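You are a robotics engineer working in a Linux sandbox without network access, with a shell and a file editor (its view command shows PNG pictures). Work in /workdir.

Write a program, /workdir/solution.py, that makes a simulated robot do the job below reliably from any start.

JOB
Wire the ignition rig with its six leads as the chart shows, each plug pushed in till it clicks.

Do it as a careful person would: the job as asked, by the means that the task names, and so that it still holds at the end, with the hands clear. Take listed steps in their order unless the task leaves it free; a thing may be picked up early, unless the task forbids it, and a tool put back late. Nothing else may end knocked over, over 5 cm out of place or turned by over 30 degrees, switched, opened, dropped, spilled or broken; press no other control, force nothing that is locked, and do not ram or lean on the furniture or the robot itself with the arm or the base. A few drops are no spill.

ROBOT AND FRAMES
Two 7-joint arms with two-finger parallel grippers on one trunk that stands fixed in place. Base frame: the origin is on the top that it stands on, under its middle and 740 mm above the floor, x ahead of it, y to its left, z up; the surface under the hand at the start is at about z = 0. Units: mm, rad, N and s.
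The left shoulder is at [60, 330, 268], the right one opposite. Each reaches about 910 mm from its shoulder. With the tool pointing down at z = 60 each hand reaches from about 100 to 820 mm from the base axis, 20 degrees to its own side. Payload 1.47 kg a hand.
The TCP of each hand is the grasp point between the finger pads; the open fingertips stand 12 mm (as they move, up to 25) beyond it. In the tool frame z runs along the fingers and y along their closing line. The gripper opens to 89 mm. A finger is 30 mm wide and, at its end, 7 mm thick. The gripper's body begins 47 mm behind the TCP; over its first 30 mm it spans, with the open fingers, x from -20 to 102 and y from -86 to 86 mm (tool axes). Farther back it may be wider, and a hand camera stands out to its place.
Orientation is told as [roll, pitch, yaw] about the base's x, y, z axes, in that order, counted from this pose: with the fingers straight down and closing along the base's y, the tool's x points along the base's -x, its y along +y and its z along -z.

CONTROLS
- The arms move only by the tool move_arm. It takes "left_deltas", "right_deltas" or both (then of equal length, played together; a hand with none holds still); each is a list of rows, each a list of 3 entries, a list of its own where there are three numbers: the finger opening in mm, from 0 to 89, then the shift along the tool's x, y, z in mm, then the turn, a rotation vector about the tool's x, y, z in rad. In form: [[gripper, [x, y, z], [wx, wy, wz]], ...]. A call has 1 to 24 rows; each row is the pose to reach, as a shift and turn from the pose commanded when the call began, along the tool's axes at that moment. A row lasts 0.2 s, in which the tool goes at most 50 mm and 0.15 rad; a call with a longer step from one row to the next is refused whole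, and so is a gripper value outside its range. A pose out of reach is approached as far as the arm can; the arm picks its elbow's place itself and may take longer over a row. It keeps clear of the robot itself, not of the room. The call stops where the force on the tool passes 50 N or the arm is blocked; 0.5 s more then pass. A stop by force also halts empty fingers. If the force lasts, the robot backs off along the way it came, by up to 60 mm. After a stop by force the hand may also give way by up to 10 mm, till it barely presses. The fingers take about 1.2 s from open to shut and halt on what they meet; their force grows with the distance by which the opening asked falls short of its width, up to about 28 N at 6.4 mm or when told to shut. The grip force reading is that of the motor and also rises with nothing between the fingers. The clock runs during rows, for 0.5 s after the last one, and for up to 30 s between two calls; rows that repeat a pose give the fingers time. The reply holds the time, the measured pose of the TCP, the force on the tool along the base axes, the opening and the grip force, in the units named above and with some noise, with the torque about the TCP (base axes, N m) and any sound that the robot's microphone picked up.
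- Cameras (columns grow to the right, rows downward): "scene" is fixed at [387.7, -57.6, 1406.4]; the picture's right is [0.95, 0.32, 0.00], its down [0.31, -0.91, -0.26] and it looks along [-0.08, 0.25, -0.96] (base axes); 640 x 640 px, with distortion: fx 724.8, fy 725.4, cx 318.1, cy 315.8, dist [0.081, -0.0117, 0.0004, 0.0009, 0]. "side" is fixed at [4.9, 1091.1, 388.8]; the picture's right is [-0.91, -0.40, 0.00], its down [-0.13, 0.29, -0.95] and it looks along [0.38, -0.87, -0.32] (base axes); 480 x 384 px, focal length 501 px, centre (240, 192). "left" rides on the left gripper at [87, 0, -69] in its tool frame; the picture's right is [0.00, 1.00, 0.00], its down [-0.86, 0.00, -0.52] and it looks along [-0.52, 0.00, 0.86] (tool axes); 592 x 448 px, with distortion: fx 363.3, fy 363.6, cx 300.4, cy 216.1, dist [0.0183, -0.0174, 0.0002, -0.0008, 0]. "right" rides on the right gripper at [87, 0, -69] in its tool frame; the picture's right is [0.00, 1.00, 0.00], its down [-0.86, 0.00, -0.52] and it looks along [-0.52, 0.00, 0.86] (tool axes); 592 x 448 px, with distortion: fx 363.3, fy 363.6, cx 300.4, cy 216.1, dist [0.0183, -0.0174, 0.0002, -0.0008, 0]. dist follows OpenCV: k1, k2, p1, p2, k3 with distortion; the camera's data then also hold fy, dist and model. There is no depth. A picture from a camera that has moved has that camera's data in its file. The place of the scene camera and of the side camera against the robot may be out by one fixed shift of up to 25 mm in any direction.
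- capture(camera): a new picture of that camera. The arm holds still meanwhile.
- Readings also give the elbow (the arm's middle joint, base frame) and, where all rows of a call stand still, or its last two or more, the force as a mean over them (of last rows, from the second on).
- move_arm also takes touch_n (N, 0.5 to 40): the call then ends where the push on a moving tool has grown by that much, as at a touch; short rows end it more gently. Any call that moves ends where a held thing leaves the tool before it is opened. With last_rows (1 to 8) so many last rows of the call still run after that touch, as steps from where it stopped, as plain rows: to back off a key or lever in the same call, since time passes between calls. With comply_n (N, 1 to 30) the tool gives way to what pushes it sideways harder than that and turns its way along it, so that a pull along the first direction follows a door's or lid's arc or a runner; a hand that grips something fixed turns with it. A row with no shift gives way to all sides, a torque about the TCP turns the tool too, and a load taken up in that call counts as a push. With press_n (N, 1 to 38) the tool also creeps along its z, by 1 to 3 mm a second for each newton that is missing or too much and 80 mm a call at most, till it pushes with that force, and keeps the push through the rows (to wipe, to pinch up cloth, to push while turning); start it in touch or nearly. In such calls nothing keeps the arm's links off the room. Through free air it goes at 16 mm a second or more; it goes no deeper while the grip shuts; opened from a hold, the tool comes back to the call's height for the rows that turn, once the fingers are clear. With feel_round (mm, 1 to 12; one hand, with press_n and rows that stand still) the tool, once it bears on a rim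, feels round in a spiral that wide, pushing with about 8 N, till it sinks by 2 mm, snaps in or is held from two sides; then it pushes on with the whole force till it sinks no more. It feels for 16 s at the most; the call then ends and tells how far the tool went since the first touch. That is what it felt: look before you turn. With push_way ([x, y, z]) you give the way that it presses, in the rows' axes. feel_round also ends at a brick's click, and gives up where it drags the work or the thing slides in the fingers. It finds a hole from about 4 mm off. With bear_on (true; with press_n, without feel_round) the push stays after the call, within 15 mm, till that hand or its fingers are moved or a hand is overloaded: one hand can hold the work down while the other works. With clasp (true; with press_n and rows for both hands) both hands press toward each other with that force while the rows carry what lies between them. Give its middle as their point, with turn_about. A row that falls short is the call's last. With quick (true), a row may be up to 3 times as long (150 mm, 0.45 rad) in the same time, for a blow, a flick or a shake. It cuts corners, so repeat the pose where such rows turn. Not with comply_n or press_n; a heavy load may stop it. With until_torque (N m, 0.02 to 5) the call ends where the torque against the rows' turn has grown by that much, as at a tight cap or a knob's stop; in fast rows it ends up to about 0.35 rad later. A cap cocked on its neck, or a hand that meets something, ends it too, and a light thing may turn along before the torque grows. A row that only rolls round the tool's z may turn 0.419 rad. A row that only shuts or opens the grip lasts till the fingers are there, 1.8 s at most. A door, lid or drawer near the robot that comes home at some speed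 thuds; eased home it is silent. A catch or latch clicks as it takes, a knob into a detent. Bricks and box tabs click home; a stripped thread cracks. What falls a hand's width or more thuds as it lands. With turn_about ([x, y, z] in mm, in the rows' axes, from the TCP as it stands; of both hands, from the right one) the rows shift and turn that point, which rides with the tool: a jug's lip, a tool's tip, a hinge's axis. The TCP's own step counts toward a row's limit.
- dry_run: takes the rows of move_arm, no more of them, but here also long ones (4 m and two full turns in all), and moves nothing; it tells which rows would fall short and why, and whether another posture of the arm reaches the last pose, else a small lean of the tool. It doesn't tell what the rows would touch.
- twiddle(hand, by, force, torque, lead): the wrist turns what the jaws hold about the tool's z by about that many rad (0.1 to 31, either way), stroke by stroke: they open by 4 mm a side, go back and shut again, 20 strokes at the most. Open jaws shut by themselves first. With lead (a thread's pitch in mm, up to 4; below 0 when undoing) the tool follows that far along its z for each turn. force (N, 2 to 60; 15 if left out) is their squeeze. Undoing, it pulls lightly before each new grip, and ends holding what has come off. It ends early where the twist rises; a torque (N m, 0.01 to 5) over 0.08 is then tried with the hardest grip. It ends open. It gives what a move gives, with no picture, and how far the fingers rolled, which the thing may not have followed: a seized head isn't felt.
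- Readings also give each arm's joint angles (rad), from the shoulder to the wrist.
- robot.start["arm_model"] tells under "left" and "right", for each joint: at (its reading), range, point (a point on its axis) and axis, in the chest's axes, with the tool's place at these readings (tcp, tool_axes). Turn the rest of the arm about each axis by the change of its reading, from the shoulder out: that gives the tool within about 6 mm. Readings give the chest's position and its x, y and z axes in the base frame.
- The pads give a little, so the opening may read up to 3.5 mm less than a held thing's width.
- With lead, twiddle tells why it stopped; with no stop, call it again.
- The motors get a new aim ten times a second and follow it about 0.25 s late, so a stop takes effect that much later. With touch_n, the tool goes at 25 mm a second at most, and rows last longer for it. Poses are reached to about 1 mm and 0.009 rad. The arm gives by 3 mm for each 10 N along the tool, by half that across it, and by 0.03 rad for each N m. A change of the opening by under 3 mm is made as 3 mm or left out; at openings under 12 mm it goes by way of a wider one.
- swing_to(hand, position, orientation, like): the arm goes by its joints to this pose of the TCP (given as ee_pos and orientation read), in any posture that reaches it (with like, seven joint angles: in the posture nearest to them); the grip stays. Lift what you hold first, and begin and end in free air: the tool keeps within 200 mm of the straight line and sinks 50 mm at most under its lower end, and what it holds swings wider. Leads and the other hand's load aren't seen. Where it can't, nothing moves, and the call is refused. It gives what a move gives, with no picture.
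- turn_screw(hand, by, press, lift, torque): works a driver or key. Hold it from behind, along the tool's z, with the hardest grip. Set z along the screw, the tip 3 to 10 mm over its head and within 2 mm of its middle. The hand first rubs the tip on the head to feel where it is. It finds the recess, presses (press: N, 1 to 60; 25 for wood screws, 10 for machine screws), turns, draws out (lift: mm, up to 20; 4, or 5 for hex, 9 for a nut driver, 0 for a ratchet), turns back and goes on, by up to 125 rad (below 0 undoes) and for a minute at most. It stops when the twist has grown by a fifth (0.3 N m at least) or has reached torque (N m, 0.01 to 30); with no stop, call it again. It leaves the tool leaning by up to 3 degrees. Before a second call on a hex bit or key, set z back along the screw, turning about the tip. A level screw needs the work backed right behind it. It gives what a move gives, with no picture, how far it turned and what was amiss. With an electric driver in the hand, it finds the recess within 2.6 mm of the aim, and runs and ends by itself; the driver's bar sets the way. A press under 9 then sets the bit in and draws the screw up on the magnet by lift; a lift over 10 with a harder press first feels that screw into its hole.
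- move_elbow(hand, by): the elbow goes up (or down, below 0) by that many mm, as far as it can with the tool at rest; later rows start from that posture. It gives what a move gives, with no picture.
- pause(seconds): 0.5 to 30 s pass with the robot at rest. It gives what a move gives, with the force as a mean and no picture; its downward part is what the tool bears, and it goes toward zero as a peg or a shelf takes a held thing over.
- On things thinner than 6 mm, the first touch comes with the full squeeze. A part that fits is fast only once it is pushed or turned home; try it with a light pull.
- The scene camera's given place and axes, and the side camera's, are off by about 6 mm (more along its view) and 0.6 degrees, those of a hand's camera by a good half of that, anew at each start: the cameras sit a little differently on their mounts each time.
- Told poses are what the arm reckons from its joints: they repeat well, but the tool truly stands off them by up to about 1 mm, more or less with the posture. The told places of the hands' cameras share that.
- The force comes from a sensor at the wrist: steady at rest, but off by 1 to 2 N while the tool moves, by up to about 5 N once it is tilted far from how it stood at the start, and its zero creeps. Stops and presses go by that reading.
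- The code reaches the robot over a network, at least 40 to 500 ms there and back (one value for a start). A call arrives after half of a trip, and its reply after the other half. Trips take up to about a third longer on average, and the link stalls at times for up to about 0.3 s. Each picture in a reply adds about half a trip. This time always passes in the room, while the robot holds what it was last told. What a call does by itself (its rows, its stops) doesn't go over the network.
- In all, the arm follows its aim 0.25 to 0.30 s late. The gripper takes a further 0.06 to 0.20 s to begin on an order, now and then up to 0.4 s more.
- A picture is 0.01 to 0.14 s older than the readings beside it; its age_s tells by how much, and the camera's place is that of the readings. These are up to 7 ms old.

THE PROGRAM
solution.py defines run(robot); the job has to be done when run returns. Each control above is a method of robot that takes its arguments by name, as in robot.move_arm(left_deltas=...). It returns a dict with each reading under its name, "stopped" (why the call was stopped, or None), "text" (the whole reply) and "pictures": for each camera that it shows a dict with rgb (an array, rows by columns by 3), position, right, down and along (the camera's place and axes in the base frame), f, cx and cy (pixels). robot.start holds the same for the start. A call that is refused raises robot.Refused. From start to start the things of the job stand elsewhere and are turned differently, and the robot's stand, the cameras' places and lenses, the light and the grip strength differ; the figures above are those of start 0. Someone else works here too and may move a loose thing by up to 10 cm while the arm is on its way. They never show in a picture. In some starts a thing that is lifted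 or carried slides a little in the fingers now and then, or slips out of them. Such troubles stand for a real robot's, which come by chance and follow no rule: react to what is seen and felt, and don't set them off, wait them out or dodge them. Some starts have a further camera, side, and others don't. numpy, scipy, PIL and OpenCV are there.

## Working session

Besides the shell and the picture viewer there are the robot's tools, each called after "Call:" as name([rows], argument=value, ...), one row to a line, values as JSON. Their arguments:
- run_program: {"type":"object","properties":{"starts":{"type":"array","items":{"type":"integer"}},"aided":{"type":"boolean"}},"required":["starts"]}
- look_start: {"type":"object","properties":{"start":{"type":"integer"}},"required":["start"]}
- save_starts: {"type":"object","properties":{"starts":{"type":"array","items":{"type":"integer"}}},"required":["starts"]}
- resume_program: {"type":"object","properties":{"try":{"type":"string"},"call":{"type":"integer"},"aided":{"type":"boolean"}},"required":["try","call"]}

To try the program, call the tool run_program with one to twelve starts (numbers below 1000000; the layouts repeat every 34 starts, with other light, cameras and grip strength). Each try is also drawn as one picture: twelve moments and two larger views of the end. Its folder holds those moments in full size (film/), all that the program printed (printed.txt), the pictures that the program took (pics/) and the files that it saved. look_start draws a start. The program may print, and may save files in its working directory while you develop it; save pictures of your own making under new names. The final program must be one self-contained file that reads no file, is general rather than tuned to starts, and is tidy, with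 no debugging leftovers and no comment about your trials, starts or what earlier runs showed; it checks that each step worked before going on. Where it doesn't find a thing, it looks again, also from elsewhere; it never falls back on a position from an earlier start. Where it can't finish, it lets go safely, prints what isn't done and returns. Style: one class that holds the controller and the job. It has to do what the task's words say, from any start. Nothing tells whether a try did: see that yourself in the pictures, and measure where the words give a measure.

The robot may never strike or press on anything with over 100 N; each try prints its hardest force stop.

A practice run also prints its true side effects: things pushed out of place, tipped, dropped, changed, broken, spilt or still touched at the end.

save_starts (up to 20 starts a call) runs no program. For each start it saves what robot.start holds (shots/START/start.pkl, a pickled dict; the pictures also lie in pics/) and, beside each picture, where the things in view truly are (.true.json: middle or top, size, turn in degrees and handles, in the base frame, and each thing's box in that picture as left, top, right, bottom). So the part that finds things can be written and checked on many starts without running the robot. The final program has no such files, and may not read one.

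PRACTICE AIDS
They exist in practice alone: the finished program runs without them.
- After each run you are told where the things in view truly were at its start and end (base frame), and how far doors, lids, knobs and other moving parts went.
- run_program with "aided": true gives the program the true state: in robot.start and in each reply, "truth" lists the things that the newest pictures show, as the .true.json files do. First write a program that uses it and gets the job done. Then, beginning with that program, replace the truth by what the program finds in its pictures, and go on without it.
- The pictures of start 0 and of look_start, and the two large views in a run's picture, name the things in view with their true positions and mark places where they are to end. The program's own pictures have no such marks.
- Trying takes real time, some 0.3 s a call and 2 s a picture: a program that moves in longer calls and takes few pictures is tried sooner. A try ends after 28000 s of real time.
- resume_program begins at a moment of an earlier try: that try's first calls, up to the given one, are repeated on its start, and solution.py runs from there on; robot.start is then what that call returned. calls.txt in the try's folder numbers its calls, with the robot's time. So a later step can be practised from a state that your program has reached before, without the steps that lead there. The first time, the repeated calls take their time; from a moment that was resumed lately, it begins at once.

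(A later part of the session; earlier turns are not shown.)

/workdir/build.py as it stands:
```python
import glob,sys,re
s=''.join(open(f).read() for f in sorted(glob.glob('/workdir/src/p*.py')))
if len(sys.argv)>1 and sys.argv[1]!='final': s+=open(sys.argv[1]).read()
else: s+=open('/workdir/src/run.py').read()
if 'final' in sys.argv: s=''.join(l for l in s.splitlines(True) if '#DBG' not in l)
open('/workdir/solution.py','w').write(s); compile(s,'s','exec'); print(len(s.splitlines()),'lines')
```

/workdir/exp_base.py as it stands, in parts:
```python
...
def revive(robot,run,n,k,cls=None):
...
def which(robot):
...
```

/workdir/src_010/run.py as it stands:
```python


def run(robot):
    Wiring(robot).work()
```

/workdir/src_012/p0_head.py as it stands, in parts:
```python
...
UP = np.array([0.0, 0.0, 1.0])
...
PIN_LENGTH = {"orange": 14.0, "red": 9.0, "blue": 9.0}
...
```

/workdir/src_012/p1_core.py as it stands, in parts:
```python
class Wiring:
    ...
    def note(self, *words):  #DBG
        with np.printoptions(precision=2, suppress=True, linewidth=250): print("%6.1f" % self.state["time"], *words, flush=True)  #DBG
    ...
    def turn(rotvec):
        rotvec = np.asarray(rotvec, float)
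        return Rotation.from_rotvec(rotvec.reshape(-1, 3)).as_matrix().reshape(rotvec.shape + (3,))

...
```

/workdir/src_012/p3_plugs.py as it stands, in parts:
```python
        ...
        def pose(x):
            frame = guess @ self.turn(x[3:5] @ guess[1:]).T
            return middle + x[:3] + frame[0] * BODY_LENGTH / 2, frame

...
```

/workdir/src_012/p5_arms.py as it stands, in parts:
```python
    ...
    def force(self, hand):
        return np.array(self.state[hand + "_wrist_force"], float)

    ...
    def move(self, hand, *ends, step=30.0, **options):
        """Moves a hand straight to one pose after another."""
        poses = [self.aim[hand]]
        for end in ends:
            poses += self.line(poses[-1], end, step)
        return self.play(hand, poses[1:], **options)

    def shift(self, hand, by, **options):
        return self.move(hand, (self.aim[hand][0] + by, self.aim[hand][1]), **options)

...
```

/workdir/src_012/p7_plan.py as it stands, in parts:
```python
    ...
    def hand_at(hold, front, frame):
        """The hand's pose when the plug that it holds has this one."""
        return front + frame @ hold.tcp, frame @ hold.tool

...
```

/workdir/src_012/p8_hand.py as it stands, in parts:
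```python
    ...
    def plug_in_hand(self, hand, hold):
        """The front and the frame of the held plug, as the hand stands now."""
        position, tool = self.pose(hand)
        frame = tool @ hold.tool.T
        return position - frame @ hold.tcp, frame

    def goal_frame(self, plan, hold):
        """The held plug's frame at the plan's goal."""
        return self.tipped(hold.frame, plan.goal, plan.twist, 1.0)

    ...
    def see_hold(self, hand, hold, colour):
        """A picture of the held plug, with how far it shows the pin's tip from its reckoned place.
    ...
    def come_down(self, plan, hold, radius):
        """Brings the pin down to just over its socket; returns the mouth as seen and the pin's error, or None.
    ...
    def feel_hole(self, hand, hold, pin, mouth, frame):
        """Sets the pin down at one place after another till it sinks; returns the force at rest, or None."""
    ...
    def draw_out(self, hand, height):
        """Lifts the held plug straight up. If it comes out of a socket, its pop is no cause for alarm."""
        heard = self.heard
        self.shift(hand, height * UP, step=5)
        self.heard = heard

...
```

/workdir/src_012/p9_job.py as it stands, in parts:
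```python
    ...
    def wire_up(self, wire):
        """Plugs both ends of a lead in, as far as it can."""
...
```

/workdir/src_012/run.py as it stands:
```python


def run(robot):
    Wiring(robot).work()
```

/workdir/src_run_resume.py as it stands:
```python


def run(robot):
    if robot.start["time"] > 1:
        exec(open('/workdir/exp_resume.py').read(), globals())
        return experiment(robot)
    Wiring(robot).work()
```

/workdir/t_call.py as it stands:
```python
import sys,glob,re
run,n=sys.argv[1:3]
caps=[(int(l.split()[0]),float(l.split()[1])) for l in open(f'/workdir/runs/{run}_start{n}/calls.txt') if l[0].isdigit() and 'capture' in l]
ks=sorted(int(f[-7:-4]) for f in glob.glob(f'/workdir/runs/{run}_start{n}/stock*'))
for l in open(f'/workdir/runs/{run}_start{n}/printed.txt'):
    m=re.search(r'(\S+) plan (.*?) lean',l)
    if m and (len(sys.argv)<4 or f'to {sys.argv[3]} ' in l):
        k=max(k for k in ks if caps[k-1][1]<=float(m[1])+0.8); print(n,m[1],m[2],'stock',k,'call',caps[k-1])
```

```bash
cd /workdir; for n in 42 47 50; do python t_call.py 012 $n | head -3; done; sed -n '/ plan /,/RESULT/p' runs/012_start42/printed.txt | head -70 | cut -c1-220
```

```text
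42 24.7 left orange [177. 244.   7.] to B slant 35 stock 9 call (19, 24.9)
42 163.1 left orange [19. 50. 41.] to B slant 35 stock 21 call (93, 163.3)
42 281.2 left orange [117. 300.   7.] to 1 slant 45 stock 30 call (139, 281.4)
47 26.3 left orange [-20. 311.   8.] to B slant -65 stock 9 call (19, 26.5)
47 216.5 left orange [ 49. 292.   6.] to B slant 45 stock 26 call (119, 216.7)
47 297.8 left orange [ 28. -15.  17.] to [-229.  148.    8.] slant -90 stock 35 call (160, 298.2)
50 21.8 right orange [ 13. 245.   7.] to B slant -65 stock 9 call (19, 21.9)
50 99.0 right orange [ 67. 238.   7.] to [ 10. 311.   9.] slant 70 stock 18 call (62, 99.0)
50 142.6 right orange [ 15. 310.   7.] to 1 slant 45 stock 24 call (87, 142.6)
  24.7 plan left orange [177. 244.   7.] to B slant 35 lean -0 twist 0 back 22 height 110 cost 0.5 (hold 0.5)
  37.3    swing left [-0.84  0.58 -0.01  1.72  0.76  1.52 -2.48] off [-0.01  0.    0.01 -0.   -0.   -0.    0.  ] 
  40.8    seen 45 [-0.92 -0.   -0.08] [0.   0.09] support 0.91 2 pic 11
  43.1    seen 14 [-0.12 -0.    0.04] [ 0.   -0.03] support 0.92 3 pic 12
  46.4    at plug [ 0.32 -0.2   0.26] [-0.5 -0.9 -0.7]
  48.0    width 12.8 27.7
  57.2    in hand [-0.19 -0.13  0.38] 0.67 [-0.17 -0.84  0.38] [-1.  0.] 0.67 12.8 pic 13
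  58.8    in hand [-0.12 -0.17  0.07] 0.65 [-0.08 -1.63  0.06] [-3.  0.] 0.67 12.8 pic 14
  58.8    circling [7 7 7 7 7 7 7 7 7 7 7 7 7 7 7 7 7 7 7 7 7 7 7 7]
  71.7    in hand [-0.13  0.06  0.32] 0.62 [-0.17  0.93  0.34] [2. 0.] 0.62 13.1 pic 15
  71.7    socket [-0.05  0.68  0.62] 4
  71.7    circling [7 7 7 7 7 7 7 7 7]
  80.3    stop: ['stopped in row 8 (left hand): the force '] [-0.1  1.3  1.2] [-0.06  0.89 11.85] [-0.52  0.    0.99  2.52 -0.5   1.11 -0.5 ]
  80.3    probe (0, 0) depth 1.1 [-1.2  -0.68 -0.18]
  84.7    stop: ['stopped in row 8 (left hand): the force '] [-0.1  0.4  1.7] [ 0.08 -1.78 12.75] [-0.51  0.01  0.99  2.51 -0.5   1.12 -0.49]
  84.7    probe (2.2, 0) depth 0.3 [-1.3   0.32 -0.02]
  89.7    stop: ['stopped in row 12 (left hand): the force'] [-0.2  1.   0.8] [0.01 1.37 8.95] [-0.52  0.02  0.98  2.52 -0.52  1.11 -0.48]
  89.7    probe (-2.2, 0) depth 3.9 [-0.4  -0.37  0.21]
  90.6    press 9.0 [-1.4  0.4  4.9]
  91.6    press 8.5 [-1.9  0.6  7.9]
  92.5    press 7.8 [-1.2  1.6 10. ]
  93.5    press 5.7 [-1.5 -0.8  8.5]
  94.4    press 5.4 [-2.1 -0.7 11. ]
  95.4    press 5.3 [-1.4  0.8 14.2]
  96.3    press 5.2 [-1.8  0.1 19.2]
  97.3    press 4.4 [-1.7 -0.2 20. ]
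  98.3    press 3.1 [-1.3 -1.4 21.6]
  99.2    AGAIN False
 102.4    in hand [-0.33 -0.03  0.44] 0.69 [-0.38  0.06  0.46] [-0.  0.] 0.70 12.8 pic 16
 103.7    in hand [-0.18 -0.1   0.2 ] 0.65 [-0.33  0.73  0.22] [1. 0.] 0.66 12.8 pic 17
 103.7    circling [7 7 7 7 7 7 7 7 7 7 7 7 7 7 7 7 7 7 7 7 7 7 7 7]
 118.2    in hand [-0.18 -0.05  0.6 ] 0.61 [-0.11 -0.58  0.6 ] [-0.  0.] 0.62 12.8 pic 18
 118.2    socket [0.02 0.4  0.75] 3
 118.2    circling [6 7 7 7 7 7 7 7 6]
 127.3    stop: ['stopped in row 8 (left hand): the force '] [-0.5  1.1  1.3] [-0.22  0.31 11.88] [-0.54  0.01  1.01  2.52 -0.5   1.11 -0.51]
 127.3    probe (0, 0) depth 1.2 [-0.8  -0.52  0.38]
 131.5    stop: ['stopped in row 8 (left hand): the force '] [0.1 0.1 1.1] [ 0.32 -0.47 12.28] [-0.53  0.01  1.01  2.51 -0.5   1.12 -0.49]
 131.5    probe (2.2, 0) depth 0.8 [-0.6   0.34 -0.12]
 136.8    stop: ['stopped in row 13 (left hand): the force'] [ 0.6  0.3 -1.7] [-0.15 -0.32  6.78] [-0.53  0.02  1.    2.52 -0.52  1.1  -0.48]
 136.8    probe (-2.2, 0) depth 6.3 [ 2.    0.68 -0.23]
 137.7    press 6.5 [-0.5 -0.4  2.7]
 138.7    press 5.2 [-0.8 -0.2  2.7]
 139.6    press 5.1 [-0.9 -1.1  5.8]
 140.6    press 4.7 [-1.7 -1.   8.2]
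 141.6    press 3.9 [-2.1 -1.  11.1]
 142.5    press 3.4 [-0.9  0.3 12.2]
 143.5    press 2.3 [-1.2  0.4 14.8]
 144.4    heard snap
 144.4    press -1.4 [0.2 0.  8.4]
 145.4 RESULT B True 13.1
 163.1 plan left orange [19. 50. 41.] to B slant 35 lean 0 twist 0 back 22 height 110 cost 1.7 (hold 0.0)
 176.0    swing left [ 0.39 -0.25  0.21  2.51 -0.47  1.27 -0.75] off [-0.01 -0.01  0.01  0.    0.   -0.   -0.  ] 
 179.4    seen 45 [-0.39 -1.96 -0.11] [-2.   -0.25] support 0.90 2 pic 23
 181.8    seen 14 [-0.1   0.18 -0.07] [ 0.19 -0.09] support 0.92 3 pic 24
 185.1    at plug [-0.04 -0.02 -0.4 ] [0.  0.4 0.1]
 186.6    width 14.0 27.5
 188.2    heard pop
 228.0    in hand [-0.18  0.14  0.25] 0.63 [-0.36  2.02  0.3 ] [ 3. -0.] 0.63 13.1 pic 25
 229.5    in hand [-0.34  0.12  0.16] 0.58 [-0.5   1.89  0.18] [3. 0.] 0.58 13.1 pic 26
 229.5    circling [7 7 7 7 7 7 7 7 7 7 7 7 7 7 7 7 7 7 7 7 7 7 7 7]
 242.4    in hand [0.08 0.24 0.14] 0.60 [-0.02  2.27  0.19] [4. 0.] 0.61 13.1 pic 27
 242.4    socket [0.03 0.5  0.53] 4
 242.4    circling [7 7 7 7 7 7 7 7 7]
 251.3    stop: ['stopped in row 9 (left hand): the force '] [0.  0.6 0.1] [-0.04  0.39 11.34] [ 0.3  -0.09  0.21  2.63 -0.61  1.02 -0.62]
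 251.3    probe (0, 0) depth 1.6 [ 0.2 -0.4 -0.2]
 252.2    press 0.9 [0.3 0.8 1.1]
 253.2    press 0.0 [1.6 3.  2.3]
 254.1    press -1.5 [-0.4  1.7  3.6]
 255.1    press 7.7 [-1.3  1.6  5.7]
 256.0    press 5.3 [-0.4  1.4  2.6]
```

```bash
cd /workdir; cat > exp_resume.py <<'E'
exec(open('/workdir/exp_base.py').read(),globals())
class X(Wiring):
    def torque(self,hand): return np.array(self.state[hand+'_wrist_torque'],float)
    def plug_in(self, plan, hold):
        hand, pin, socket = plan.hand, PIN_LENGTH[plan.plug.colour], plan.goal.socket
        mouth,miss=self.come_down(plan,hold,0)
        frame0=self.goal_frame(plan,hold)
        for ty,tx in ((0,0),(4,0),(-4,0),(0,2),(0,-2),(7,0),(-7,0),(0,0),(4,2),(-4,-2)):
            frame=self.turn(np.radians(ty)*frame0[:,2]+np.radians(tx)*frame0[:,1])@frame0
            self.heard=''
            self.move(hand,self.hand_at(hold,mouth+(pin+8)*UP,frame0),step=5)
            miss=self.see_hold(hand,hold,'orange').miss
            t0=self.torque(hand)
            self.note('TILT',ty,tx,'t0',t0)
            tip=mouth-miss-pin*frame[:,0]-pin*UP
            rest=self.feel_hole(hand,hold,pin,tip,frame)
            if rest is None: break
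            def log(w):
                f=self.force(hand)-rest; t=self.torque(hand)-t0+np.cross(self.pose(hand)[0]-mouth+4*UP,f)/1000
                self.note('   ',w,'gap %.1f'%(self.plug_in_hand(hand,hold)[0]-mouth)[2],f@frame0,(t@frame0*1000).round(),self.heard)
                return f
            f=log('start')
            for _ in range(14):
                if f[2]>16.5 or 'snap' in self.heard: break
                self.shift(hand,np.r_[np.clip(0.1*f[:2],-0.6,0.6),-1.5]); f=log('press')
            p,t=self.aim[hand]; pivot=mouth-4*UP+(p-self.pose(hand)[0])
            for ry,rx in ((3,0),(-3,0),(0,1.5),(0,-1.5),(6,0),(-6,0),(9,0),(-9,0),(0,0)):
                if 'snap' in self.heard: break
                R=self.turn(np.radians(ry)*frame0[:,2]+np.radians(rx)*frame0[:,1])
                self.move(hand,(pivot+R@(p-pivot),R@t)); f=log('rock %s %s'%(ry,rx))
                if f[2]<15.5 and 'snap' not in self.heard:
                    p=p-UP; pivot=pivot-UP
            self.move(hand,self.pose(hand))
            self.draw_out(hand,pin+8)
        raise SystemExit
def experiment(robot):
    w=revive(robot,*which(robot),X)
    try: w.wire_up(('orange','B','1'))
    except SystemExit: pass
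    print(' '*3000)
E
python build.py src_run_resume.py
```

```text
1893 lines
```

Call:
resume_program(try="012_start42", call=19)

```text
start 42: the program ran to its end; ended at 262 s after 189 calls; force stops 0; side effects: none; picture: runs/015_start42/film.png
truly, at the start (base frame, mm): spark lead middle [308.0, 656.0, 2.0]; orange plug middle [307.0, 547.0, 7.0], turned -102.0 degrees; orange plug middle [348.0, 554.0, 7.0], turned -81.0 degrees; spark lead middle [496.0, 614.0, 2.0]; orange plug middle [504.0, 505.0, 7.0], turned -97.0 degrees; orange plug middle [544.0, 516.0, 7.0], turned -76.0 degrees; spark lead middle [283.0, -114.0, 2.0]; orange plug middle [291.0, -5.0, 7.0], turned -130.0 degrees; orange plug middle [332.0, -16.0, 7.0], turned -103.0 degrees; spark lead middle [426.0, -147.0, 2.0]; orange plug middle [420.0, -38.0, 7.0], turned -123.0 degrees; orange plug middle [461.0, -44.0, 7.0], turned -95.0 degrees; red lead middle [165.0, 641.0, 2.0]; red plug middle [141.0, 537.0, 7.0], turned -137.0 degrees; red plug middle [183.0, 536.0, 7.0], turned -95.0 degrees; blue lead middle [208.0, -160.0, 2.0]
truly, at the end (base frame, mm): spark lead middle [308.0, 656.0, 2.0]; orange plug middle [307.0, 547.0, 7.0], turned -102.0 degrees; orange plug middle [348.0, 554.0, 7.0], turned -81.0 degrees; spark lead middle [374.0, 403.0, 45.0]; orange plug middle [349.0, 301.0, 58.0], turned -73.0 degrees; orange plug middle [510.0, 473.0, 7.0], turned 108.0 degrees; spark lead middle [283.0, -114.0, 2.0]; orange plug middle [291.0, -5.0, 7.0], turned -130.0 degrees; orange plug middle [332.0, -16.0, 7.0], turned -103.0 degrees; spark lead middle [426.0, -147.0, 2.0]; orange plug middle [420.0, -38.0, 7.0], turned -123.0 degrees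; orange plug middle [461.0, -44.0, 7.0], turned -95.0 degrees; red lead middle [165.0, 641.0, 2.0]; red plug middle [141.0, 537.0, 7.0], turned -137.0 degrees; red plug middle [183.0, 536.0, 7.0], turned -95.0 degrees; blue lead middle [208.0, -160.0, 2.0]
```

```bash
cd /workdir; grep -v -E "stop:|circling|heard" runs/015_start42/printed.txt | cut -c1-130
```

```text
revive (0.0, '012', 42, 9)
  26.2 plan left orange [177. 244.   7.] to B slant 35 lean -0 twist 0 back 22 height 110 cost 0.5 (hold 0.5)
  36.7    swing left [-0.84  0.58 -0.01  1.72  0.76  1.52 -2.48] off [-0.01 -0.    0.01  0.   -0.01 -0.01  0.01] 
  40.2    seen 45 [-1.13 -0.    0.08] [0.   0.05] support 0.92 2 pic 2
  42.6    seen 14 [ 0.13  0.   -0.06] [ 0. -0.] support 0.93 3 pic 3
  45.9    at plug [0.08 0.16 0.16] [-0.4 -0.7 -0.6]
  47.5    width 12.8 27.5
  56.7    in hand [-0.77 -0.22  0.4 ] 0.73 [-0.8  -0.89  0.41] [-2.  0.] 0.75 12.8 pic 4
  58.3    in hand [-0.68 -0.34  0.54] 0.69 [-0.65 -2.03  0.58] [-3.  0.] 0.71 12.8 pic 5
  65.3    in hand [-0.49 -0.21  0.25] 0.65 [-0.38 -1.15  0.25] [-1.  0.] 0.69 12.8 pic 6
  65.3    socket [0.14 0.48 0.72] 4
  69.7    in hand [-0.6  -0.27  0.21] 0.69 [-0.47 -1.82  0.2 ] [-2.  0.] 0.70 12.8 pic 7
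  69.7 TILT 0 0 t0 [-0.12  0.01  0.03]
  75.1    probe (0, 0) depth 8.7 [ 0.4  -0.24  0.14]
  75.1     start gap 4.7 [ 0.4  -0.24  0.14] [ 33.  72. -12.] 
  76.0     press gap 4.7 [-2.7  -1.09  1.37] [29. 53.  9.] 
  77.0     press gap 4.4 [-8.5  -1.07  2.09] [15. 24. 14.] 
  78.0     press gap 3.9 [-10.8   -1.56   2.38] [21. 42. 24.] 
  78.9     press gap 3.4 [-13.1   -0.78   2.17] [-4.  7. 21.] 
  79.9     press gap 0.2 [-7.8  -1.38  0.15] [13. 28. 31.] snap
  83.7    in hand [-0.58 -0.3   0.42] 0.65 [-0.44 -2.14  0.41] [-2.  1.] 0.67 13.1 pic 8
  83.7 TILT 4 0 t0 [-0.12  0.02  0.04]
  88.3    probe (0, 0) depth 6.2 [ 3.81  0.04 -0.75]
  88.3     start gap 7.2 [ 3.8   0.3  -0.75] [-4. -3. 29.] 
  89.3     press gap 7.2 [0.2  0.17 0.15] [ 3. 18. 23.] 
  90.2     press gap 6.4 [-3.6  -0.16  0.99] [18. 20. 57.] 
  91.2     press gap 5.8 [-7.2  -0.66  2.1 ] [ 9. 25. 11.] 
  92.2     press gap 5.7 [-10.8    0.1    2.72] [ 21.  29. -14.] 
  93.1     press gap 5.4 [-12.7   -0.41   3.1 ] [18. 29. -1.] 
  94.1     press gap 4.6 [-14.    -1.22   1.85] [ 24.  34. -16.] 
  95.0     press gap 3.4 [-16.    -1.2    2.17] [  1.  11. -35.] 
  96.0     press gap 2.9 [-17.4   -0.49   2.25] [ 14.  21. -23.] 
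  96.9     rock 3 0 gap -0.3 [-9.2   2.3   1.85] [ 14.   2. -80.] snap
 100.8    in hand [-0.72 -0.28  0.04] 0.69 [-0.64 -1.73  0.02] [-2. -0.] 0.71 12.8 pic 9
 100.8 TILT -4 0 t0 [-0.13  0.01  0.02]
 104.6    probe (0, 0) depth 1.2 [-0.11  0.17 -0.26]
 105.6    press 1.4 [ 0.3 -1.1  2.6]
 106.5    press 0.9 [-1.  -1.6  8.2]
 107.5    press -1.0 [ 0.3 -2.2  4. ]
 107.5     start gap 9.3 [-4.    2.2   0.28] [-42. -25.  -4.] 
 108.4     press gap 8.4 [-7.6   2.1   2.21] [-10.  10.  -8.] 
 109.4     press gap 8.3 [-8.7   1.08  1.01] [ 8. 20. 22.] 
 110.4     press gap 6.3 [-8.6  -0.2   0.36] [-31. -13.  39.] 
 111.3     press gap 6.2 [-12.8   -0.24   1.69] [-25.  -5.  67.] 
 112.3     press gap 6.1 [-15.5    0.43   1.87] [-20.   1.  88.] 
 113.2     press gap 6.0 [-20.2   -0.65   1.28] [-16.  -6. 121.] 
 114.2     rock 3 0 gap 5.1 [-17.6   -0.11   2.35] [-32.   7.  31.] 
 115.2     rock -3 0 gap 4.7 [-18.5   -3.9    1.45] [-13.  34. 201.] 
 116.1     rock 0 1.5 gap 4.2 [-16.    -1.85   0.75] [-41. -31.  50.] 
 117.0     rock 0 -1.5 gap 4.1 [-14.8   -1.54   0.73] [ 16.  84. 100.] 
 118.0     rock 6 0 gap 1.6 [-12.     0.8    1.66] [ -2.   0. -33.] 
 119.2     rock -6 0 gap 1.4 [-17.6   -8.34   1.4 ] [ 23.  62. 244.] 
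 120.5     rock 9 0 gap -1.6 [-3.7   1.7  -0.17] [  27.   23. -138.] 
 121.9     rock -9 0 gap -1.7 [-13.1  -10.26   1.62] [131. 204. 575.] 
 123.0     rock 0 0 gap -3.6 [-5.2  -2.77 -1.25] [11. 15.  1.] snap
 126.9    in hand [-0.37  0.   -0.4 ] 0.22 [-4.07  1.68 -0.23] [ 5. -1.] 0.57 12.8 pic 10
 126.9 TILT 0 2 t0 [-0.12 -0.04  0.  ]
 132.4    probe (0, 0) depth 9.5 [-0.79 -0.05 -0.25]
 132.4     start gap 4.5 [-0.8  -0.05 -0.22] [-44. -80. -32.] 
 133.4     press gap 4.6 [-3.5  -0.49  0.28] [-24. -45. -26.] 
 134.3     press gap 2.6 [-4.4  -0.51 -0.03] [-30. -71.   1.] 
 135.3     press gap 2.1 [-6.4   0.19  0.46] [-31. -78. -53.] 
 136.3     press gap 2.2 [-9.4   0.03  1.46] [-20. -61. -31.] 
 137.2     press gap 2.1 [-14.2   -1.39   0.56] [-36. -83. -64.] 
 138.2     press gap 1.2 [-15.3   -1.51   0.63] [-15. -68. -36.] 
 139.1     press gap -0.5 [-16.2   -0.81   0.72] [-14. -78. -18.] 
 140.1     press gap -1.0 [-18.4   -0.53   1.62] [ -4. -48. -18.] 
 141.1     rock 3 0 gap -4.8 [-6.1   2.49  0.35] [   5.  -86. -118.] snap
 144.7    in hand [-0.26  0.04 -0.38] 0.20 [-4.59 -0.23 -0.17] [ 2. -0.] 0.56 12.8 pic 11
 144.7 TILT 0 -2 t0 [-0.08  0.    0.02]
 150.2    probe (0, 0) depth 12.0 [-4.25 -0.07  1.58]
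 150.2     start gap 2.0 [-4.3  -0.07  1.43] [ 0. -2. 25.] 
 151.2     press gap 2.0 [-6.6  -0.51  1.52] [-18.   3.  20.] 
 152.1     press gap 1.3 [-10.6   -0.79   2.58] [ 5. 39.  2.] 
 153.1     press gap 0.5 [-12.3   -1.79   1.28] [ 26.  75. -13.] 
 154.0     press gap -0.3 [-12.7   -2.03   1.01] [10. 59. 16.] 
 155.0     press gap -0.7 [-16.7   -0.41   3.1 ] [ 8. 72. -5.] 
 155.9     rock 3 0 gap -1.1 [-14.9    0.78   3.31] [ 43. 122. -54.] 
 156.9     rock -3 0 gap -5.0 [-9.    0.51  1.58] [-1. 30. 80.] snap
 160.7    in hand [-0.15  0.02 -0.26] 0.24 [-4.86 -0.74 -0.75] [ 0. -1.] 0.64 13.1 pic 12
 160.7    SLID
 160.7 TILT 7 0 t0 [-0.11  0.    0.01]
 165.3    probe (0, 0) depth 4.3 [-0.95 -0.32 -0.32]
 165.3     start gap 9.6 [-0.9  -0.43 -0.32] [ 4. 30. 26.] 
 166.3     press gap 9.9 [-6.5  -0.9   0.28] [ 5. 14. -2.] 
 167.2     press gap 9.4 [-7.6  -1.88 -0.71] [-13. -19. -60.] 
 168.2     press gap 8.9 [-10.3   -1.09   1.78] [  1.  13. -47.] 
 169.2     press gap 7.0 [-8.9   0.48  0.13] [  2.   1. -66.] 
 170.1     press gap 6.6 [-13.4    0.25   2.55] [  -2.    7. -109.] 
 171.1     press gap 6.4 [-16.8   -1.2    2.17] [ -10.   45. -102.] 
 172.1     rock 3 0 gap 6.2 [-13.5    2.73   2.59] [   8.   69. -189.] 
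 173.1     rock -3 0 gap 4.0 [-12.1    0.38   0.52] [-9. 16. 10.] 
 174.0     rock 0 1.5 gap 3.3 [-13.1    1.06   0.28] [  25.  -44. -105.] 
 175.0     rock 0 -1.5 gap 3.3 [-16.8    1.75   2.74] [ -12.   97. -161.] 
 175.9     rock 6 0 gap 2.8 [-12.3    6.57   2.16] [  14.   58. -248.] 
 177.1     rock -6 0 gap -1.0 [-8.5   0.24 -0.14] [-3.  3. 54.] snap
 180.8    in hand [-1.84 -0.39  0.46] 0.59 [-1.82 -1.93  0.52] [-2.  0.] 0.61 12.8 pic 13
 180.8 TILT -7 0 t0 [-0.12 -0.01  0.01]
 184.8    probe (0, 0) depth 1.6 [-0.73  0.19 -0.65]
 185.8    press 1.1 [1.9 2.  2.4]
 186.7    press -0.1 [1.6 2.  4.1]
 186.7     start gap 8.8 [-4.1  -1.52 -2.06] [-17.  -5.  15.] 
 187.7     press gap 8.0 [-7.2  -0.68  0.23] [-14.  -2.  12.] 
 188.6     press gap 8.0 [-9.2  -1.37 -1.09] [-31. -19.  10.] 
 189.6     press gap 7.1 [-11.9   -0.65   1.28] [-5. 23. 12.] 
 190.5     press gap 6.8 [-14.2   -1.72  -0.15] [-15.  12.  35.] 
 191.5     press gap 5.6 [-18.3   -2.24   0.23] [-25.   8.  93.] 
 192.4     rock 3 0 gap 4.5 [-15.    -1.64   1.12] [-2. 41. 33.] 
 193.4     rock -3 0 gap 4.4 [-18.1   -5.02   1.77] [ -4.  61. 183.] 
 194.4     rock 0 1.5 gap 3.6 [-14.3   -2.53   0.57] [-25. -34.  59.] 
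 195.3     rock 0 -1.5 gap 3.5 [-18.8   -3.3    1.92] [ 17.  84. 127.] 
 196.4     rock 6 0 gap 2.3 [-12.8    0.34   1.85] [16. 40.  7.] 
 197.5     rock -6 0 gap 1.9 [-17.7   -8.57   0.72] [-15.  67. 489.] 
 199.0     rock 9 0 gap -0.3 [-7.9   0.72  0.81] [  9.  18. -66.] 
 200.3     rock -9 0 gap 1.1 [-19.3   -7.7    2.09] [ 71. 238. 611.] 
 201.5     rock 0 0 gap -0.2 [-12.1   -0.03   0.51] [-26.   1.  -9.] 
 205.6    in hand [-0.21 -0.01 -0.01] 0.22 [-4.29 -1.24  0.32] [4. 1.] 0.61 12.8 pic 14
 205.6    SLID
 205.6 TILT 0 0 t0 [-0.06 -0.03  0.01]
 211.0    probe (0, 0) depth 8.8 [ 0.5   0.15 -0.17]
 211.0     start gap 5.2 [ 0.5   0.15 -0.17] [ 6.  4. 26.] 
 212.0     press gap 5.1 [-3.3  -0.55  0.89] [-17. -39.  13.] 
 212.9     press gap 5.0 [-8.1  -0.84 -0.33] [ -9. -40.   6.] 
 213.9     press gap 4.3 [-10.8   -1.07   1.68] [ -6. -33.  69.] 
 214.8     press gap 3.7 [-13.4   -0.34   0.12] [  3. -16.  61.] 
 215.8     press gap 0.3 [-7.9   0.15 -0.58] [  4. -14.  55.] snap
 219.5    in hand [-0.08 -0.25 -0.19] 0.54 [-0.2  -1.84 -0.26] [-3. -1.] 0.54 12.8 pic 15
 219.5 TILT 4 2 t0 [-0.1   0.02  0.04]
 224.0    probe (0, 0) depth 5.3 [-1.19 -0.29 -0.97]
 224.0     start gap 8.5 [-1.2  -0.37 -0.93] [28.  8. 34.] 
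 225.0     press gap 8.6 [-3.9  -0.41 -0.01] [30. 12. 42.] 
 225.9     press gap 6.7 [-4.    1.22 -0.3 ] [21. -3.  6.] 
 226.9     press gap 6.2 [-5.3   0.97  0.26] [45. 14.  6.] 
 227.8     press gap 6.2 [-9.5   0.4   0.83] [ 20.  -5. -15.] 
 228.8     press gap 5.6 [-13.5    0.1    1.17] [ 19. -20.  -4.] 
 229.8     press gap 4.0 [-13.7   -0.37  -0.93] [ -3. -54.  -1.] 
 230.7     press gap 0.9 [-9.2  0.7  0.5] [ 22.  -6. -10.] 
 231.7     press gap -0.4 [-8.2  -0.32 -1.12] [12. -5. 18.] snap
 235.3    in hand [-0.23  0.01  0.22] 0.59 [-0.22  0.05  0.22] [-0.  0.] 0.59 12.8 pic 16
 235.3 TILT -4 -2 t0 [-0.12  0.01  0.02]
 239.0    probe (0, 0) depth 1.1 [-1.4  -0.21 -0.29]
 244.1    probe (2.2, 0) depth 4.5 [-1.    0.1   0.18]
 244.1     start gap 9.2 [-1.    0.17  0.15] [-15.   9.  57.] 
 245.0     press gap 9.2 [-6.   -0.18  0.68] [-40. -11.  12.] 
 246.0     press gap 8.9 [-8.1  -0.19  1.09] [-27.  -9.  22.] 
 246.9     press gap 8.5 [-10.8   -0.73   1.57] [-43. -11.  27.] 
 247.9     press gap 8.2 [-13.3   -0.58  -0.15] [-46. -14.  62.] 
 248.9     press gap 7.4 [-16.5    0.1    1.58] [-20.  23.  73.] 
 249.8     press gap 7.4 [-19.7   -0.91   0.69] [-10.  47. 137.] 
 250.8     rock 3 0 gap 6.8 [-17.     1.03   0.79] [-24.  28.  86.] 
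 251.7     rock -3 0 gap 6.5 [-19.2   -2.56   2.22] [ 36. 104. 200.] 
 252.7     rock 0 1.5 gap 6.1 [-16.3   -1.24   0.39] [-19.  30. 134.] 
 253.6     rock 0 -1.5 gap 6.0 [-17.7   -1.34   1.92] [ 17.  96. 199.] 
 254.6     rock 6 0 gap 4.8 [-12.     0.86   1.06] [ 2. 41. 54.] 
 255.7     rock -6 0 gap 4.2 [-19.5   -6.32   2.77] [ -2. 113. 274.] 
 257.1     rock 9 0 gap 2.9 [-8.5   1.66  2.3 ] [14. 47.  9.] 
 258.5     rock -9 0 gap 3.4 [-17.3   -5.08   3.93] [ 44. 250. 434.] 
 259.2    ODD STOP ['stopped in row 1 (left hand): the held thing left the tool; the commanded pose is now the measured one'] [-0.
 259.2     rock 0 0 gap -2.4 [-0.    0.02  0.32] [21. 35.  7.] 
                                                                                                                                  
```

```bash
cd /workdir; python t_press.py 012 all 51 | grep -A3 -E "to battery"| cut -c1-260; python t_press.py 012 all 58 36 46| cut -c1-250 | grep -v "miss(" 
```

```text
51 t=876.5 left red to battery s35 lean 0
    miss(0.4 0.2 0.2) 0.68 slid(0.3 0.6 0.3) tilt(-1. 0.) 0.73 w12.8
         P(0,0) d2.3 0.3:6/1 -0.5:7/1 3.6:9/1 2.8:12/2 2.4:14/1 1.1:14/1 0.7:17/2 0.1:20/2 SNAP -2.4:16/1 True
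51 t=1053.9 left red to 3V s35 lean 0
58 t=29.3 left orange to B s-65 lean 0
         P(0,0) d10.4 2.5:3/1 2.3:8/3 1.8:10/3 1.5:12/3 1.1:13/2 0.6:15/3 SNAP -3.3:10/0 True
58 t=120.1 left orange to 1 s55 lean 0
         P(0,0) d8.1 4.8:4/2 4.8:7/2 3.6:10/3 2.9:13/2 2.5:14/2 1.8:16/1 SNAP -1.9:9/1 True
58 t=211.6 left orange to A s-75 lean -0
         P(0,0) d8.5 5.1:1/2 4.1:3/2 3.7:4/2 3.2:5/2 2.4:8/3 1.7:11/4 1.4:12/2 1.2:14/2 SNAP -2.8:8/1 True
58 t=384.6 left orange to 2 s35 lean 0
         P(0,0) d0.5 P(2.2,0) d0.4 P(-2.2,0) d6.2 6.8:-0/0 6.1:4/1 5.5:6/2 5.4:9/2 5.2:14/3 4.6:16/2 3.9:18/2 2.5:18/2 SNAP -1.6:10/2 True
58 t=485.5 left red to battery s35 lean 0
         P(0,0) d1.9 1.0:5/2 0.6:7/2 -0.4:8/3 4.0:10/2 3.5:12/3 3.0:14/4 SNAP 0.2:8/1 True
58 t=574.2 left red to 3V s45 lean 0
         P(0,0) d2.1 0.5:6/2 0.2:8/3 -0.6:8/1 3.5:11/2 3.0:13/3 2.4:16/3 SNAP -1.5:8/1 True
58 t=682.4 left orange to C s55 lean -0
         P(0,0) d9.0 3.8:3/2 3.8:6/2 3.4:10/3 2.9:12/3 2.4:14/2 SNAP -1.4:8/0 True
58 t=766.4 left orange to 4 s-55 lean -0
     SLID  P(0,0) d6.4 6.5:2/3 5.6:3/2 4.5:5/3 4.2:8/2 3.9:10/2 2.9:15/2 2.6:17/2 2.4:20/2 AGAIN
         P(0,0) d8.7 4.4:4/1 4.3:9/2 4.2:12/2 3.7:16/1 3.2:20/2 AGAIN
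         P(0,0) d9.0 4.1:4/1 4.0:9/1 3.7:11/1 3.3:14/2 2.8:18/3 1.9:21/1 SH 5.4:12/1 4.9:14/1 3.4:14/1 SNAP 2.1:15/1 True
58 t=1040.1 right orange to D s35 lean -0
     False
58 t=1219.3 left orange to D s-65 lean 0
         P(0,0) d5.6 5.6:2/3 4.6:5/3 4.3:6/2 3.5:10/2 2.9:12/3 2.3:14/3 1.7:16/2 SNAP -2.4:10/1 True
58 t=1374.6 left orange to 3 s35 lean 0
     SLID  P(0,0) d0.6 P(2.2,0) d0.9 P(-2.2,0) d0.3 P(0,2) d0.5 P(0,-2) d0.2 P(4.4,0) d4.0 9.0:5/2 8.7:7/2 8.5:9/1 8.0:12/1 6.6:13/2 6.3:18/3 6.2:21/3 AGAIN
         P(0,0) d0.6 P(2.2,0) d4.5 8.9:4/2 8.1:8/1 7.5:10/1 5.4:8/0 5.4:12/2 5.2:17/3 5.2:19/2 4.8:24/3 AGAIN
         P(0,0) d1.5 0.1:2/1 -0.9:4/1 8.6:6/1 8.0:8/2 5.5:5/2 5.3:9/2 5.4:12/1 5.1:16/2 4.8:19/3 4.5:22/3 RISE 6.33 SH 7.4:5/1 7.3:8/0 6.9:11/0 6.7:14/1 6.6:19/2 6.6:22/1 6.5:25/2 6.4:30/2 RISE 4.75 AGAIN
     False
58 t=1697.3 left orange to D s35 lean 0
         P(0,0) d1.1 P(2.2,0) d-0.0 P(-2.2,0) d4.1 9.3:2/3 8.9:7/1 8.5:9/1 6.1:6/2 6.0:10/1 5.9:15/1 5.0:16/1 3.6:17/1 3.3:19/1 SNAP -0.8:11/3 True
58 t=2073.1 left blue to switch s55 lean -0
         P(0,0) d3.1 4.7:3/1 4.2:7/1 4.0:8/1 3.0:12/2 2.5:13/2 SNAP -0.6:8/1 True
58 t=2170.6 right blue to SW s45 lean 0
         P(0,0) d2.2 0.7:5/1 0.4:6/2 0.2:8/3 -1.1:10/3 3.5:11/2 3.0:12/2 2.7:14/3 2.5:15/2 2.0:18/3 1.9:20/2 1.7:21/3 AGAIN
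         P(0,0) d1.0 P(2.2,0) d0.8 P(-2.2,0) d1.2 1.9:3/0 1.8:7/2 1.7:8/3 1.6:10/2 1.3:12/2 P(0,2) d1.6 1.4:3/0 1.2:7/2 1.1:8/3 0.6:11/2 0.3:12/2 P(0,-2) d2.0 0.8:3/1 0.7:7/3 0.6:9/3 0.4:11/3 -0.1:12/3 4.7:13/2 4.4:15/1 4.0:17/1 3.5:18/1 3.2:20/1 2.7
         P(0,0) d4.9 3.0:2/0 2.9:7/2 2.8:9/3 2.7:11/3 2.6:13/3 2.0:15/2 1.6:16/3 1.4:18/2 0.9:19/2 0.7:20/1 RISE 0. SH 0.8:-0/0 0.1:-0/0 -2.1:-0/0 RISE -0.13 AGAIN
     False
58 t=2476.1 right blue to SW s45 lean 0
         P(0,0) d-1.7 P(2.2,0) d-1.2 P(-2.2,0) d-0.4 P(0,2) d-0.0 P(0,-2) d0.9 P(4.4,0) d1.1 P(-4.4,0) d1.5 1.4:3/1 1.3:7/2 1.1:8/1 0.7:10/1 0.0:12/1 4.7:13/1 3.8:15/1 3.6:16/1 2.9:19/1 2.8:22/2 AGAIN
         P(0,0) d3.5 4.4:5/1 4.3:7/2 4.3:8/2 3.9:11/2 3.6:13/2 3.4:14/2 3.1:16/2 2.8:18/1 2.3:21/2 AGAIN
         P(0,0) d5.7 2.3:9/3 2.2:10/3 2.2:14/3 2.1:16/4 1.4:18/3 1.2:21/5 RISE 2.09 SH 1.2:0/1 0.2:0/0 -2.1:0/1 RISE 1.06 AGAIN
     False
58 t=2760.1 right blue to switch s35 lean 0
         P(0,0) d0.6 P(2.2,0) d0.1 P(-2.2,0) d2.2 0.6:5/1 0.3:7/2 -1.2:8/3 3.2:11/3 3.1:11/2 2.3:14/3 SNAP -1.4:8/1 True
58 t=2905.0 left blue to SW s35 lean 0
         P(0,0) d2.1 0.5:6/2 -0.3:7/2 4.3:8/2 3.5:11/3 2.8:13/3 2.3:15/3 0.6:15/2 SNAP -0.5:15/2 RISE 0.33 True
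58 t=3233.5 right orange to D s35 lean 0
     False
36 t=26.5 left orange to B s35 lean -0
         P(0,0) d9.3 3.7:3/1 3.6:7/2 3.1:11/2 2.3:14/3 SNAP -1.2:8/1 True
36 t=106.8 left orange to 1 s35 lean 0
         P(0,0) d8.6 4.3:4/1 4.3:7/2 3.3:12/3 2.9:14/3 SNAP -0.5:8/2 True
36 t=227.7 left orange to A s35 lean 0
         P(0,0) d5.7 7.4:0/3 6.3:3/2 5.1:5/1 4.6:7/1 4.0:9/2 3.3:13/2 3.0:14/3 1.5:16/2 1.1:18/2 0.4:21/2 AGAIN
         P(0,0) d1.6 1.3:3/1 -1.2:3/1 8.4:5/2 6.2:3/1 5.2:3/1 4.2:7/1 3.5:9/1 3.1:12/2 2.4:14/2 1.1:14/2 0.7:17/3 -0.1:20/3 RISE 2.87 SH 5.6:6/0 5.5:9/2 5.3:12/2 4.5:17/3 4.0:20/3 3.8:23/4 3.7:27/5 SNAP 4.2:4/1 True
36 t=381.8 left orange to 2 s55 lean -0
     SLID  P(0,0) d8.7 4.3:3/2 4.1:7/1 3.3:11/1 2.8:14/1 SNAP -0.6:8/1 True
36 t=462.1 left red to battery s35 lean 0
         P(0,0) d3.3 4.6:4/1 4.2:6/1 3.5:8/2 3.2:12/3 2.8:13/2 0.4:10/1 SNAP -1.5:11/1 True
36 t=538.2 left red to battery s35 lean 0
         P(0,0) d3.0 4.9:3/1 4.9:6/1 3.9:9/1 3.2:12/2 2.9:14/2 SNAP -0.5:8/1 True
36 t=709.8 left red to 3V s45 lean 0
         P(0,0) d2.7 0.2:3/2 0.0:7/2 -0.4:8/2 3.8:12/2 2.9:15/2 SNAP -0.4:9/1 True
36 t=793.8 right orange to C s35 lean 0
         P(0,0) d6.8 6.4:-1/1 5.9:3/2 5.4:4/3 5.2:4/1 4.2:6/2 3.7:8/3 3.3:10/4 3.0:11/4 2.5:12/4 2.1:13/3 2.0:15/4 SNAP -2.1:10/1 True
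36 t=887.4 right orange to C s35 lean 0
         P(0,0) d7.6 5.3:3/3 5.2:5/2 5.0:7/1 4.1:9/2 3.8:11/3 3.4:13/4 3.0:14/3 2.9:15/4 2.6:17/4 1.8:18/4 SNAP -2.0:14/1 True
36 t=1010.3 left orange to 4 s55 lean 0
         P(0,0) d0.6 P(2.2,0) d0.7 P(-2.2,0) d1.9 1.0:3/2 -0.5:3/3 8.4:6/1 7.6:8/1 5.3:6/0 5.2:10/2 5.0:15/1 4.6:18/2 4.1:21/2 AGAIN
         P(0,0) d1.2 P(2.2,0) d0.5 P(-2.2,0) d5.7 7.2:3/1 6.2:5/2 5.2:5/0 5.1:10/3 5.1:12/2 3.8:16/1 3.4:19/2 2.7:21/2 AGAIN
         P(0,0) d6.0 6.8:3/2 5.7:4/2 5.2:6/1 4.9:10/2 4.4:14/1 3.9:17/2 2.8:17/2 1.7:21/3 RISE 3.71 SH 6.4:6/0 6.3:10/0 5.7:13/0 3.3:8/0 SNAP 1.6:9/1 True
36 t=1217.8 left orange to D s45 lean 0
         P(0,0) d6.7 6.6:1/2 5.9:3/2 5.2:6/3 4.9:7/3 4.2:9/3 3.8:11/4 3.5:14/3 3.1:17/4 2.0:19/4 1.7:20/4 AGAIN
         P(0,0) d1.3 1.6:2/1 -0.8:4/2 8.1:5/3 7.8:5/2 5.0:4/1 4.4:5/1 4.0:8/2 3.5:10/2 2.5:12/3 2.2:15/3 SNAP -1.8:9/1 True
36 t=1344.5 right orange to 3 s35 lean 0
         P(0,0) d4.6 8.2:5/2 8.0:6/2 6.7:4/0 5.5:6/2 5.5:9/2 5.4:11/3 5.1:14/4 4.7:15/3 4.5:16/4 4.2:18/5 4.0:19/3 3.1:21/4 AGAIN
         P(0,0) d-0.8 P(2.2,0) d-0.7 P(-2.2,0) d0.4 P(0,2) d-0.9 P(0,-2) d-0.8 P(4.4,0) d-0.8 P(-4.4,0) d0.1 P(2.2,2) d-0.9 P(-2.2,-2) d-0.3 P(2.2,-2) d-0.9 P(-2.2,2) d5.4 7.7:-0/3 7.3:3/2 6.7:4/2 6.6:5/2 5.7:8/2 5.2:10/3 4.9:12/3 4.5:14/4 4.3:15/3 3
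36 t=1517.0 right blue to switch s45 lean 0
         P(0,0) d2.5 0.1:6/2 -0.6:7/2 4.1:8/1 3.5:10/1 3.0:13/2 2.3:15/2 SNAP -1.8:8/2 True
36 t=1651.4 right blue to SW s35 lean 0
         P(0,0) d2.6 0.3:5/2 -0.1:8/4 4.8:9/4 3.6:9/3 3.1:11/3 2.6:13/4 2.3:14/3 1.8:15/4 SNAP -1.9:11/2 True
46 t=25.1 left orange to B s35 lean 0
         P(0,0) d9.2 3.8:4/1 3.7:6/2 3.2:11/2 2.3:13/2 1.9:15/2 SNAP -1.6:9/1 True
46 t=105.8 left orange to 1 s35 lean 0
         P(0,0) d8.6 4.3:4/1 4.3:7/2 3.7:11/2 2.8:14/2 0.3:8/1 SNAP -1.4:9/1 True
46 t=194.3 left orange to A s45 lean 0
         P(0,0) d5.7 7.2:3/3 5.4:3/1 4.7:5/1 3.8:8/2 3.0:11/3 2.7:13/2 1.8:15/3 0.0:15/3 -0.2:19/3 RISE 1.66 SH 4.9:10/2 4.8:13/3 4.1:17/3 SNAP 3.1:17/2 RISE 1.95 AGAIN
         P(0,0) d6.5 6.1:2/2 5.1:4/2 4.6:5/2 3.7:9/3 2.9:12/4 2.2:14/3 0.7:15/4 0.3:16/3 -0.1:22/3 AGAIN
         P(0,0) d6.3 6.6:2/3 5.6:3/2 4.8:5/2 4.1:8/3 3.5:12/5 2.9:14/4 2.4:18/5 0.9:17/3 -0.2:21/4 RISE 1.88 SH 5.5:9/2 4.6:14/3 6.4:8/2 6.3:11/3 5.6:14/3 4.8:17/5 4.7:20/5 4.6:26/6 4.4:28/6 RISE 2.98 AGAIN
     SLID  P(0,0) d6.0 7.0:3/1 5.9:3/1 4.9:5/2 4.1:8/3 3.4:11/3 3.0:13/3 2.4:14/3 1.2:14/3 0.3:19/3 0.1:22/4 RISE 1.94 SH 4.6:9/1 4.5:12/2 4.2:14/2 SNAP 3.3:17/3 RISE 2.68 True
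46 t=469.4 left orange to 2 s45 lean 0
         P(0,0) d5.9 6.9:2/2 5.6:2/1 4.8:5/1 4.0:7/2 3.2:11/2 2.8:13/1 SNAP -0.3:8/1 True
46 t=547.2 left red to battery s35 lean 0
         P(0,0) d3.2 4.6:6/2 3.7:7/2 2.9:10/3 2.7:12/3 2.4:13/1 SNAP -1.0:11/0 True
46 t=623.2 left red to 3V s35 lean 0
         P(0,0) d2.6 0.1:6/1 -0.8:7/1 3.6:10/1 2.3:13/2 0.0:8/1 SNAP -2.0:8/1 True
46 t=714.3 left orange to C s45 lean 0
         P(0,0) d8.8 4.1:4/1 3.9:9/2 3.2:11/2 2.8:13/1 2.6:15/2 SNAP -1.4:8/1 True
46 t=796.5 left orange to 4 s55 lean -0
         P(0,0) d6.2 6.5:3/0 5.4:3/0 4.5:6/2 3.8:8/2 3.1:11/2 2.9:12/1 1.8:16/2 SNAP -1.6:10/0 True
46 t=884.6 right orange to D s35 lean 0
         P(0,0) d6.6 6.8:0/0 5.9:3/1 5.1:4/2 4.6:6/2 4.2:8/3 3.8:10/2 3.0:12/3 2.7:14/3 1.2:10/1 SNAP -1.6:12/1 True
46 t=976.6 right orange to 3 s35 lean 0
         P(0,0) d8.5 4.5:2/2 4.4:7/1 4.3:8/0 4.0:10/1 3.7:11/2 3.0:14/2 2.8:14/3 SNAP -1.7:11/1 True
46 t=1134.5 left blue to switch s45 lean 0
         P(0,0) d2.3 0.5:6/2 -0.7:6/2 3.9:8/2 3.1:12/2 2.9:13/1 SNAP -0.7:8/1 True
46 t=1218.6 right blue to SW s55 lean -0
         P(0,0) d1.9 0.9:6/2 0.6:6/1 0.1:9/3 -1.0:9/2 3.4:11/3 2.9:13/3 2.4:15/3 SNAP -1.3:10/1 True
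```

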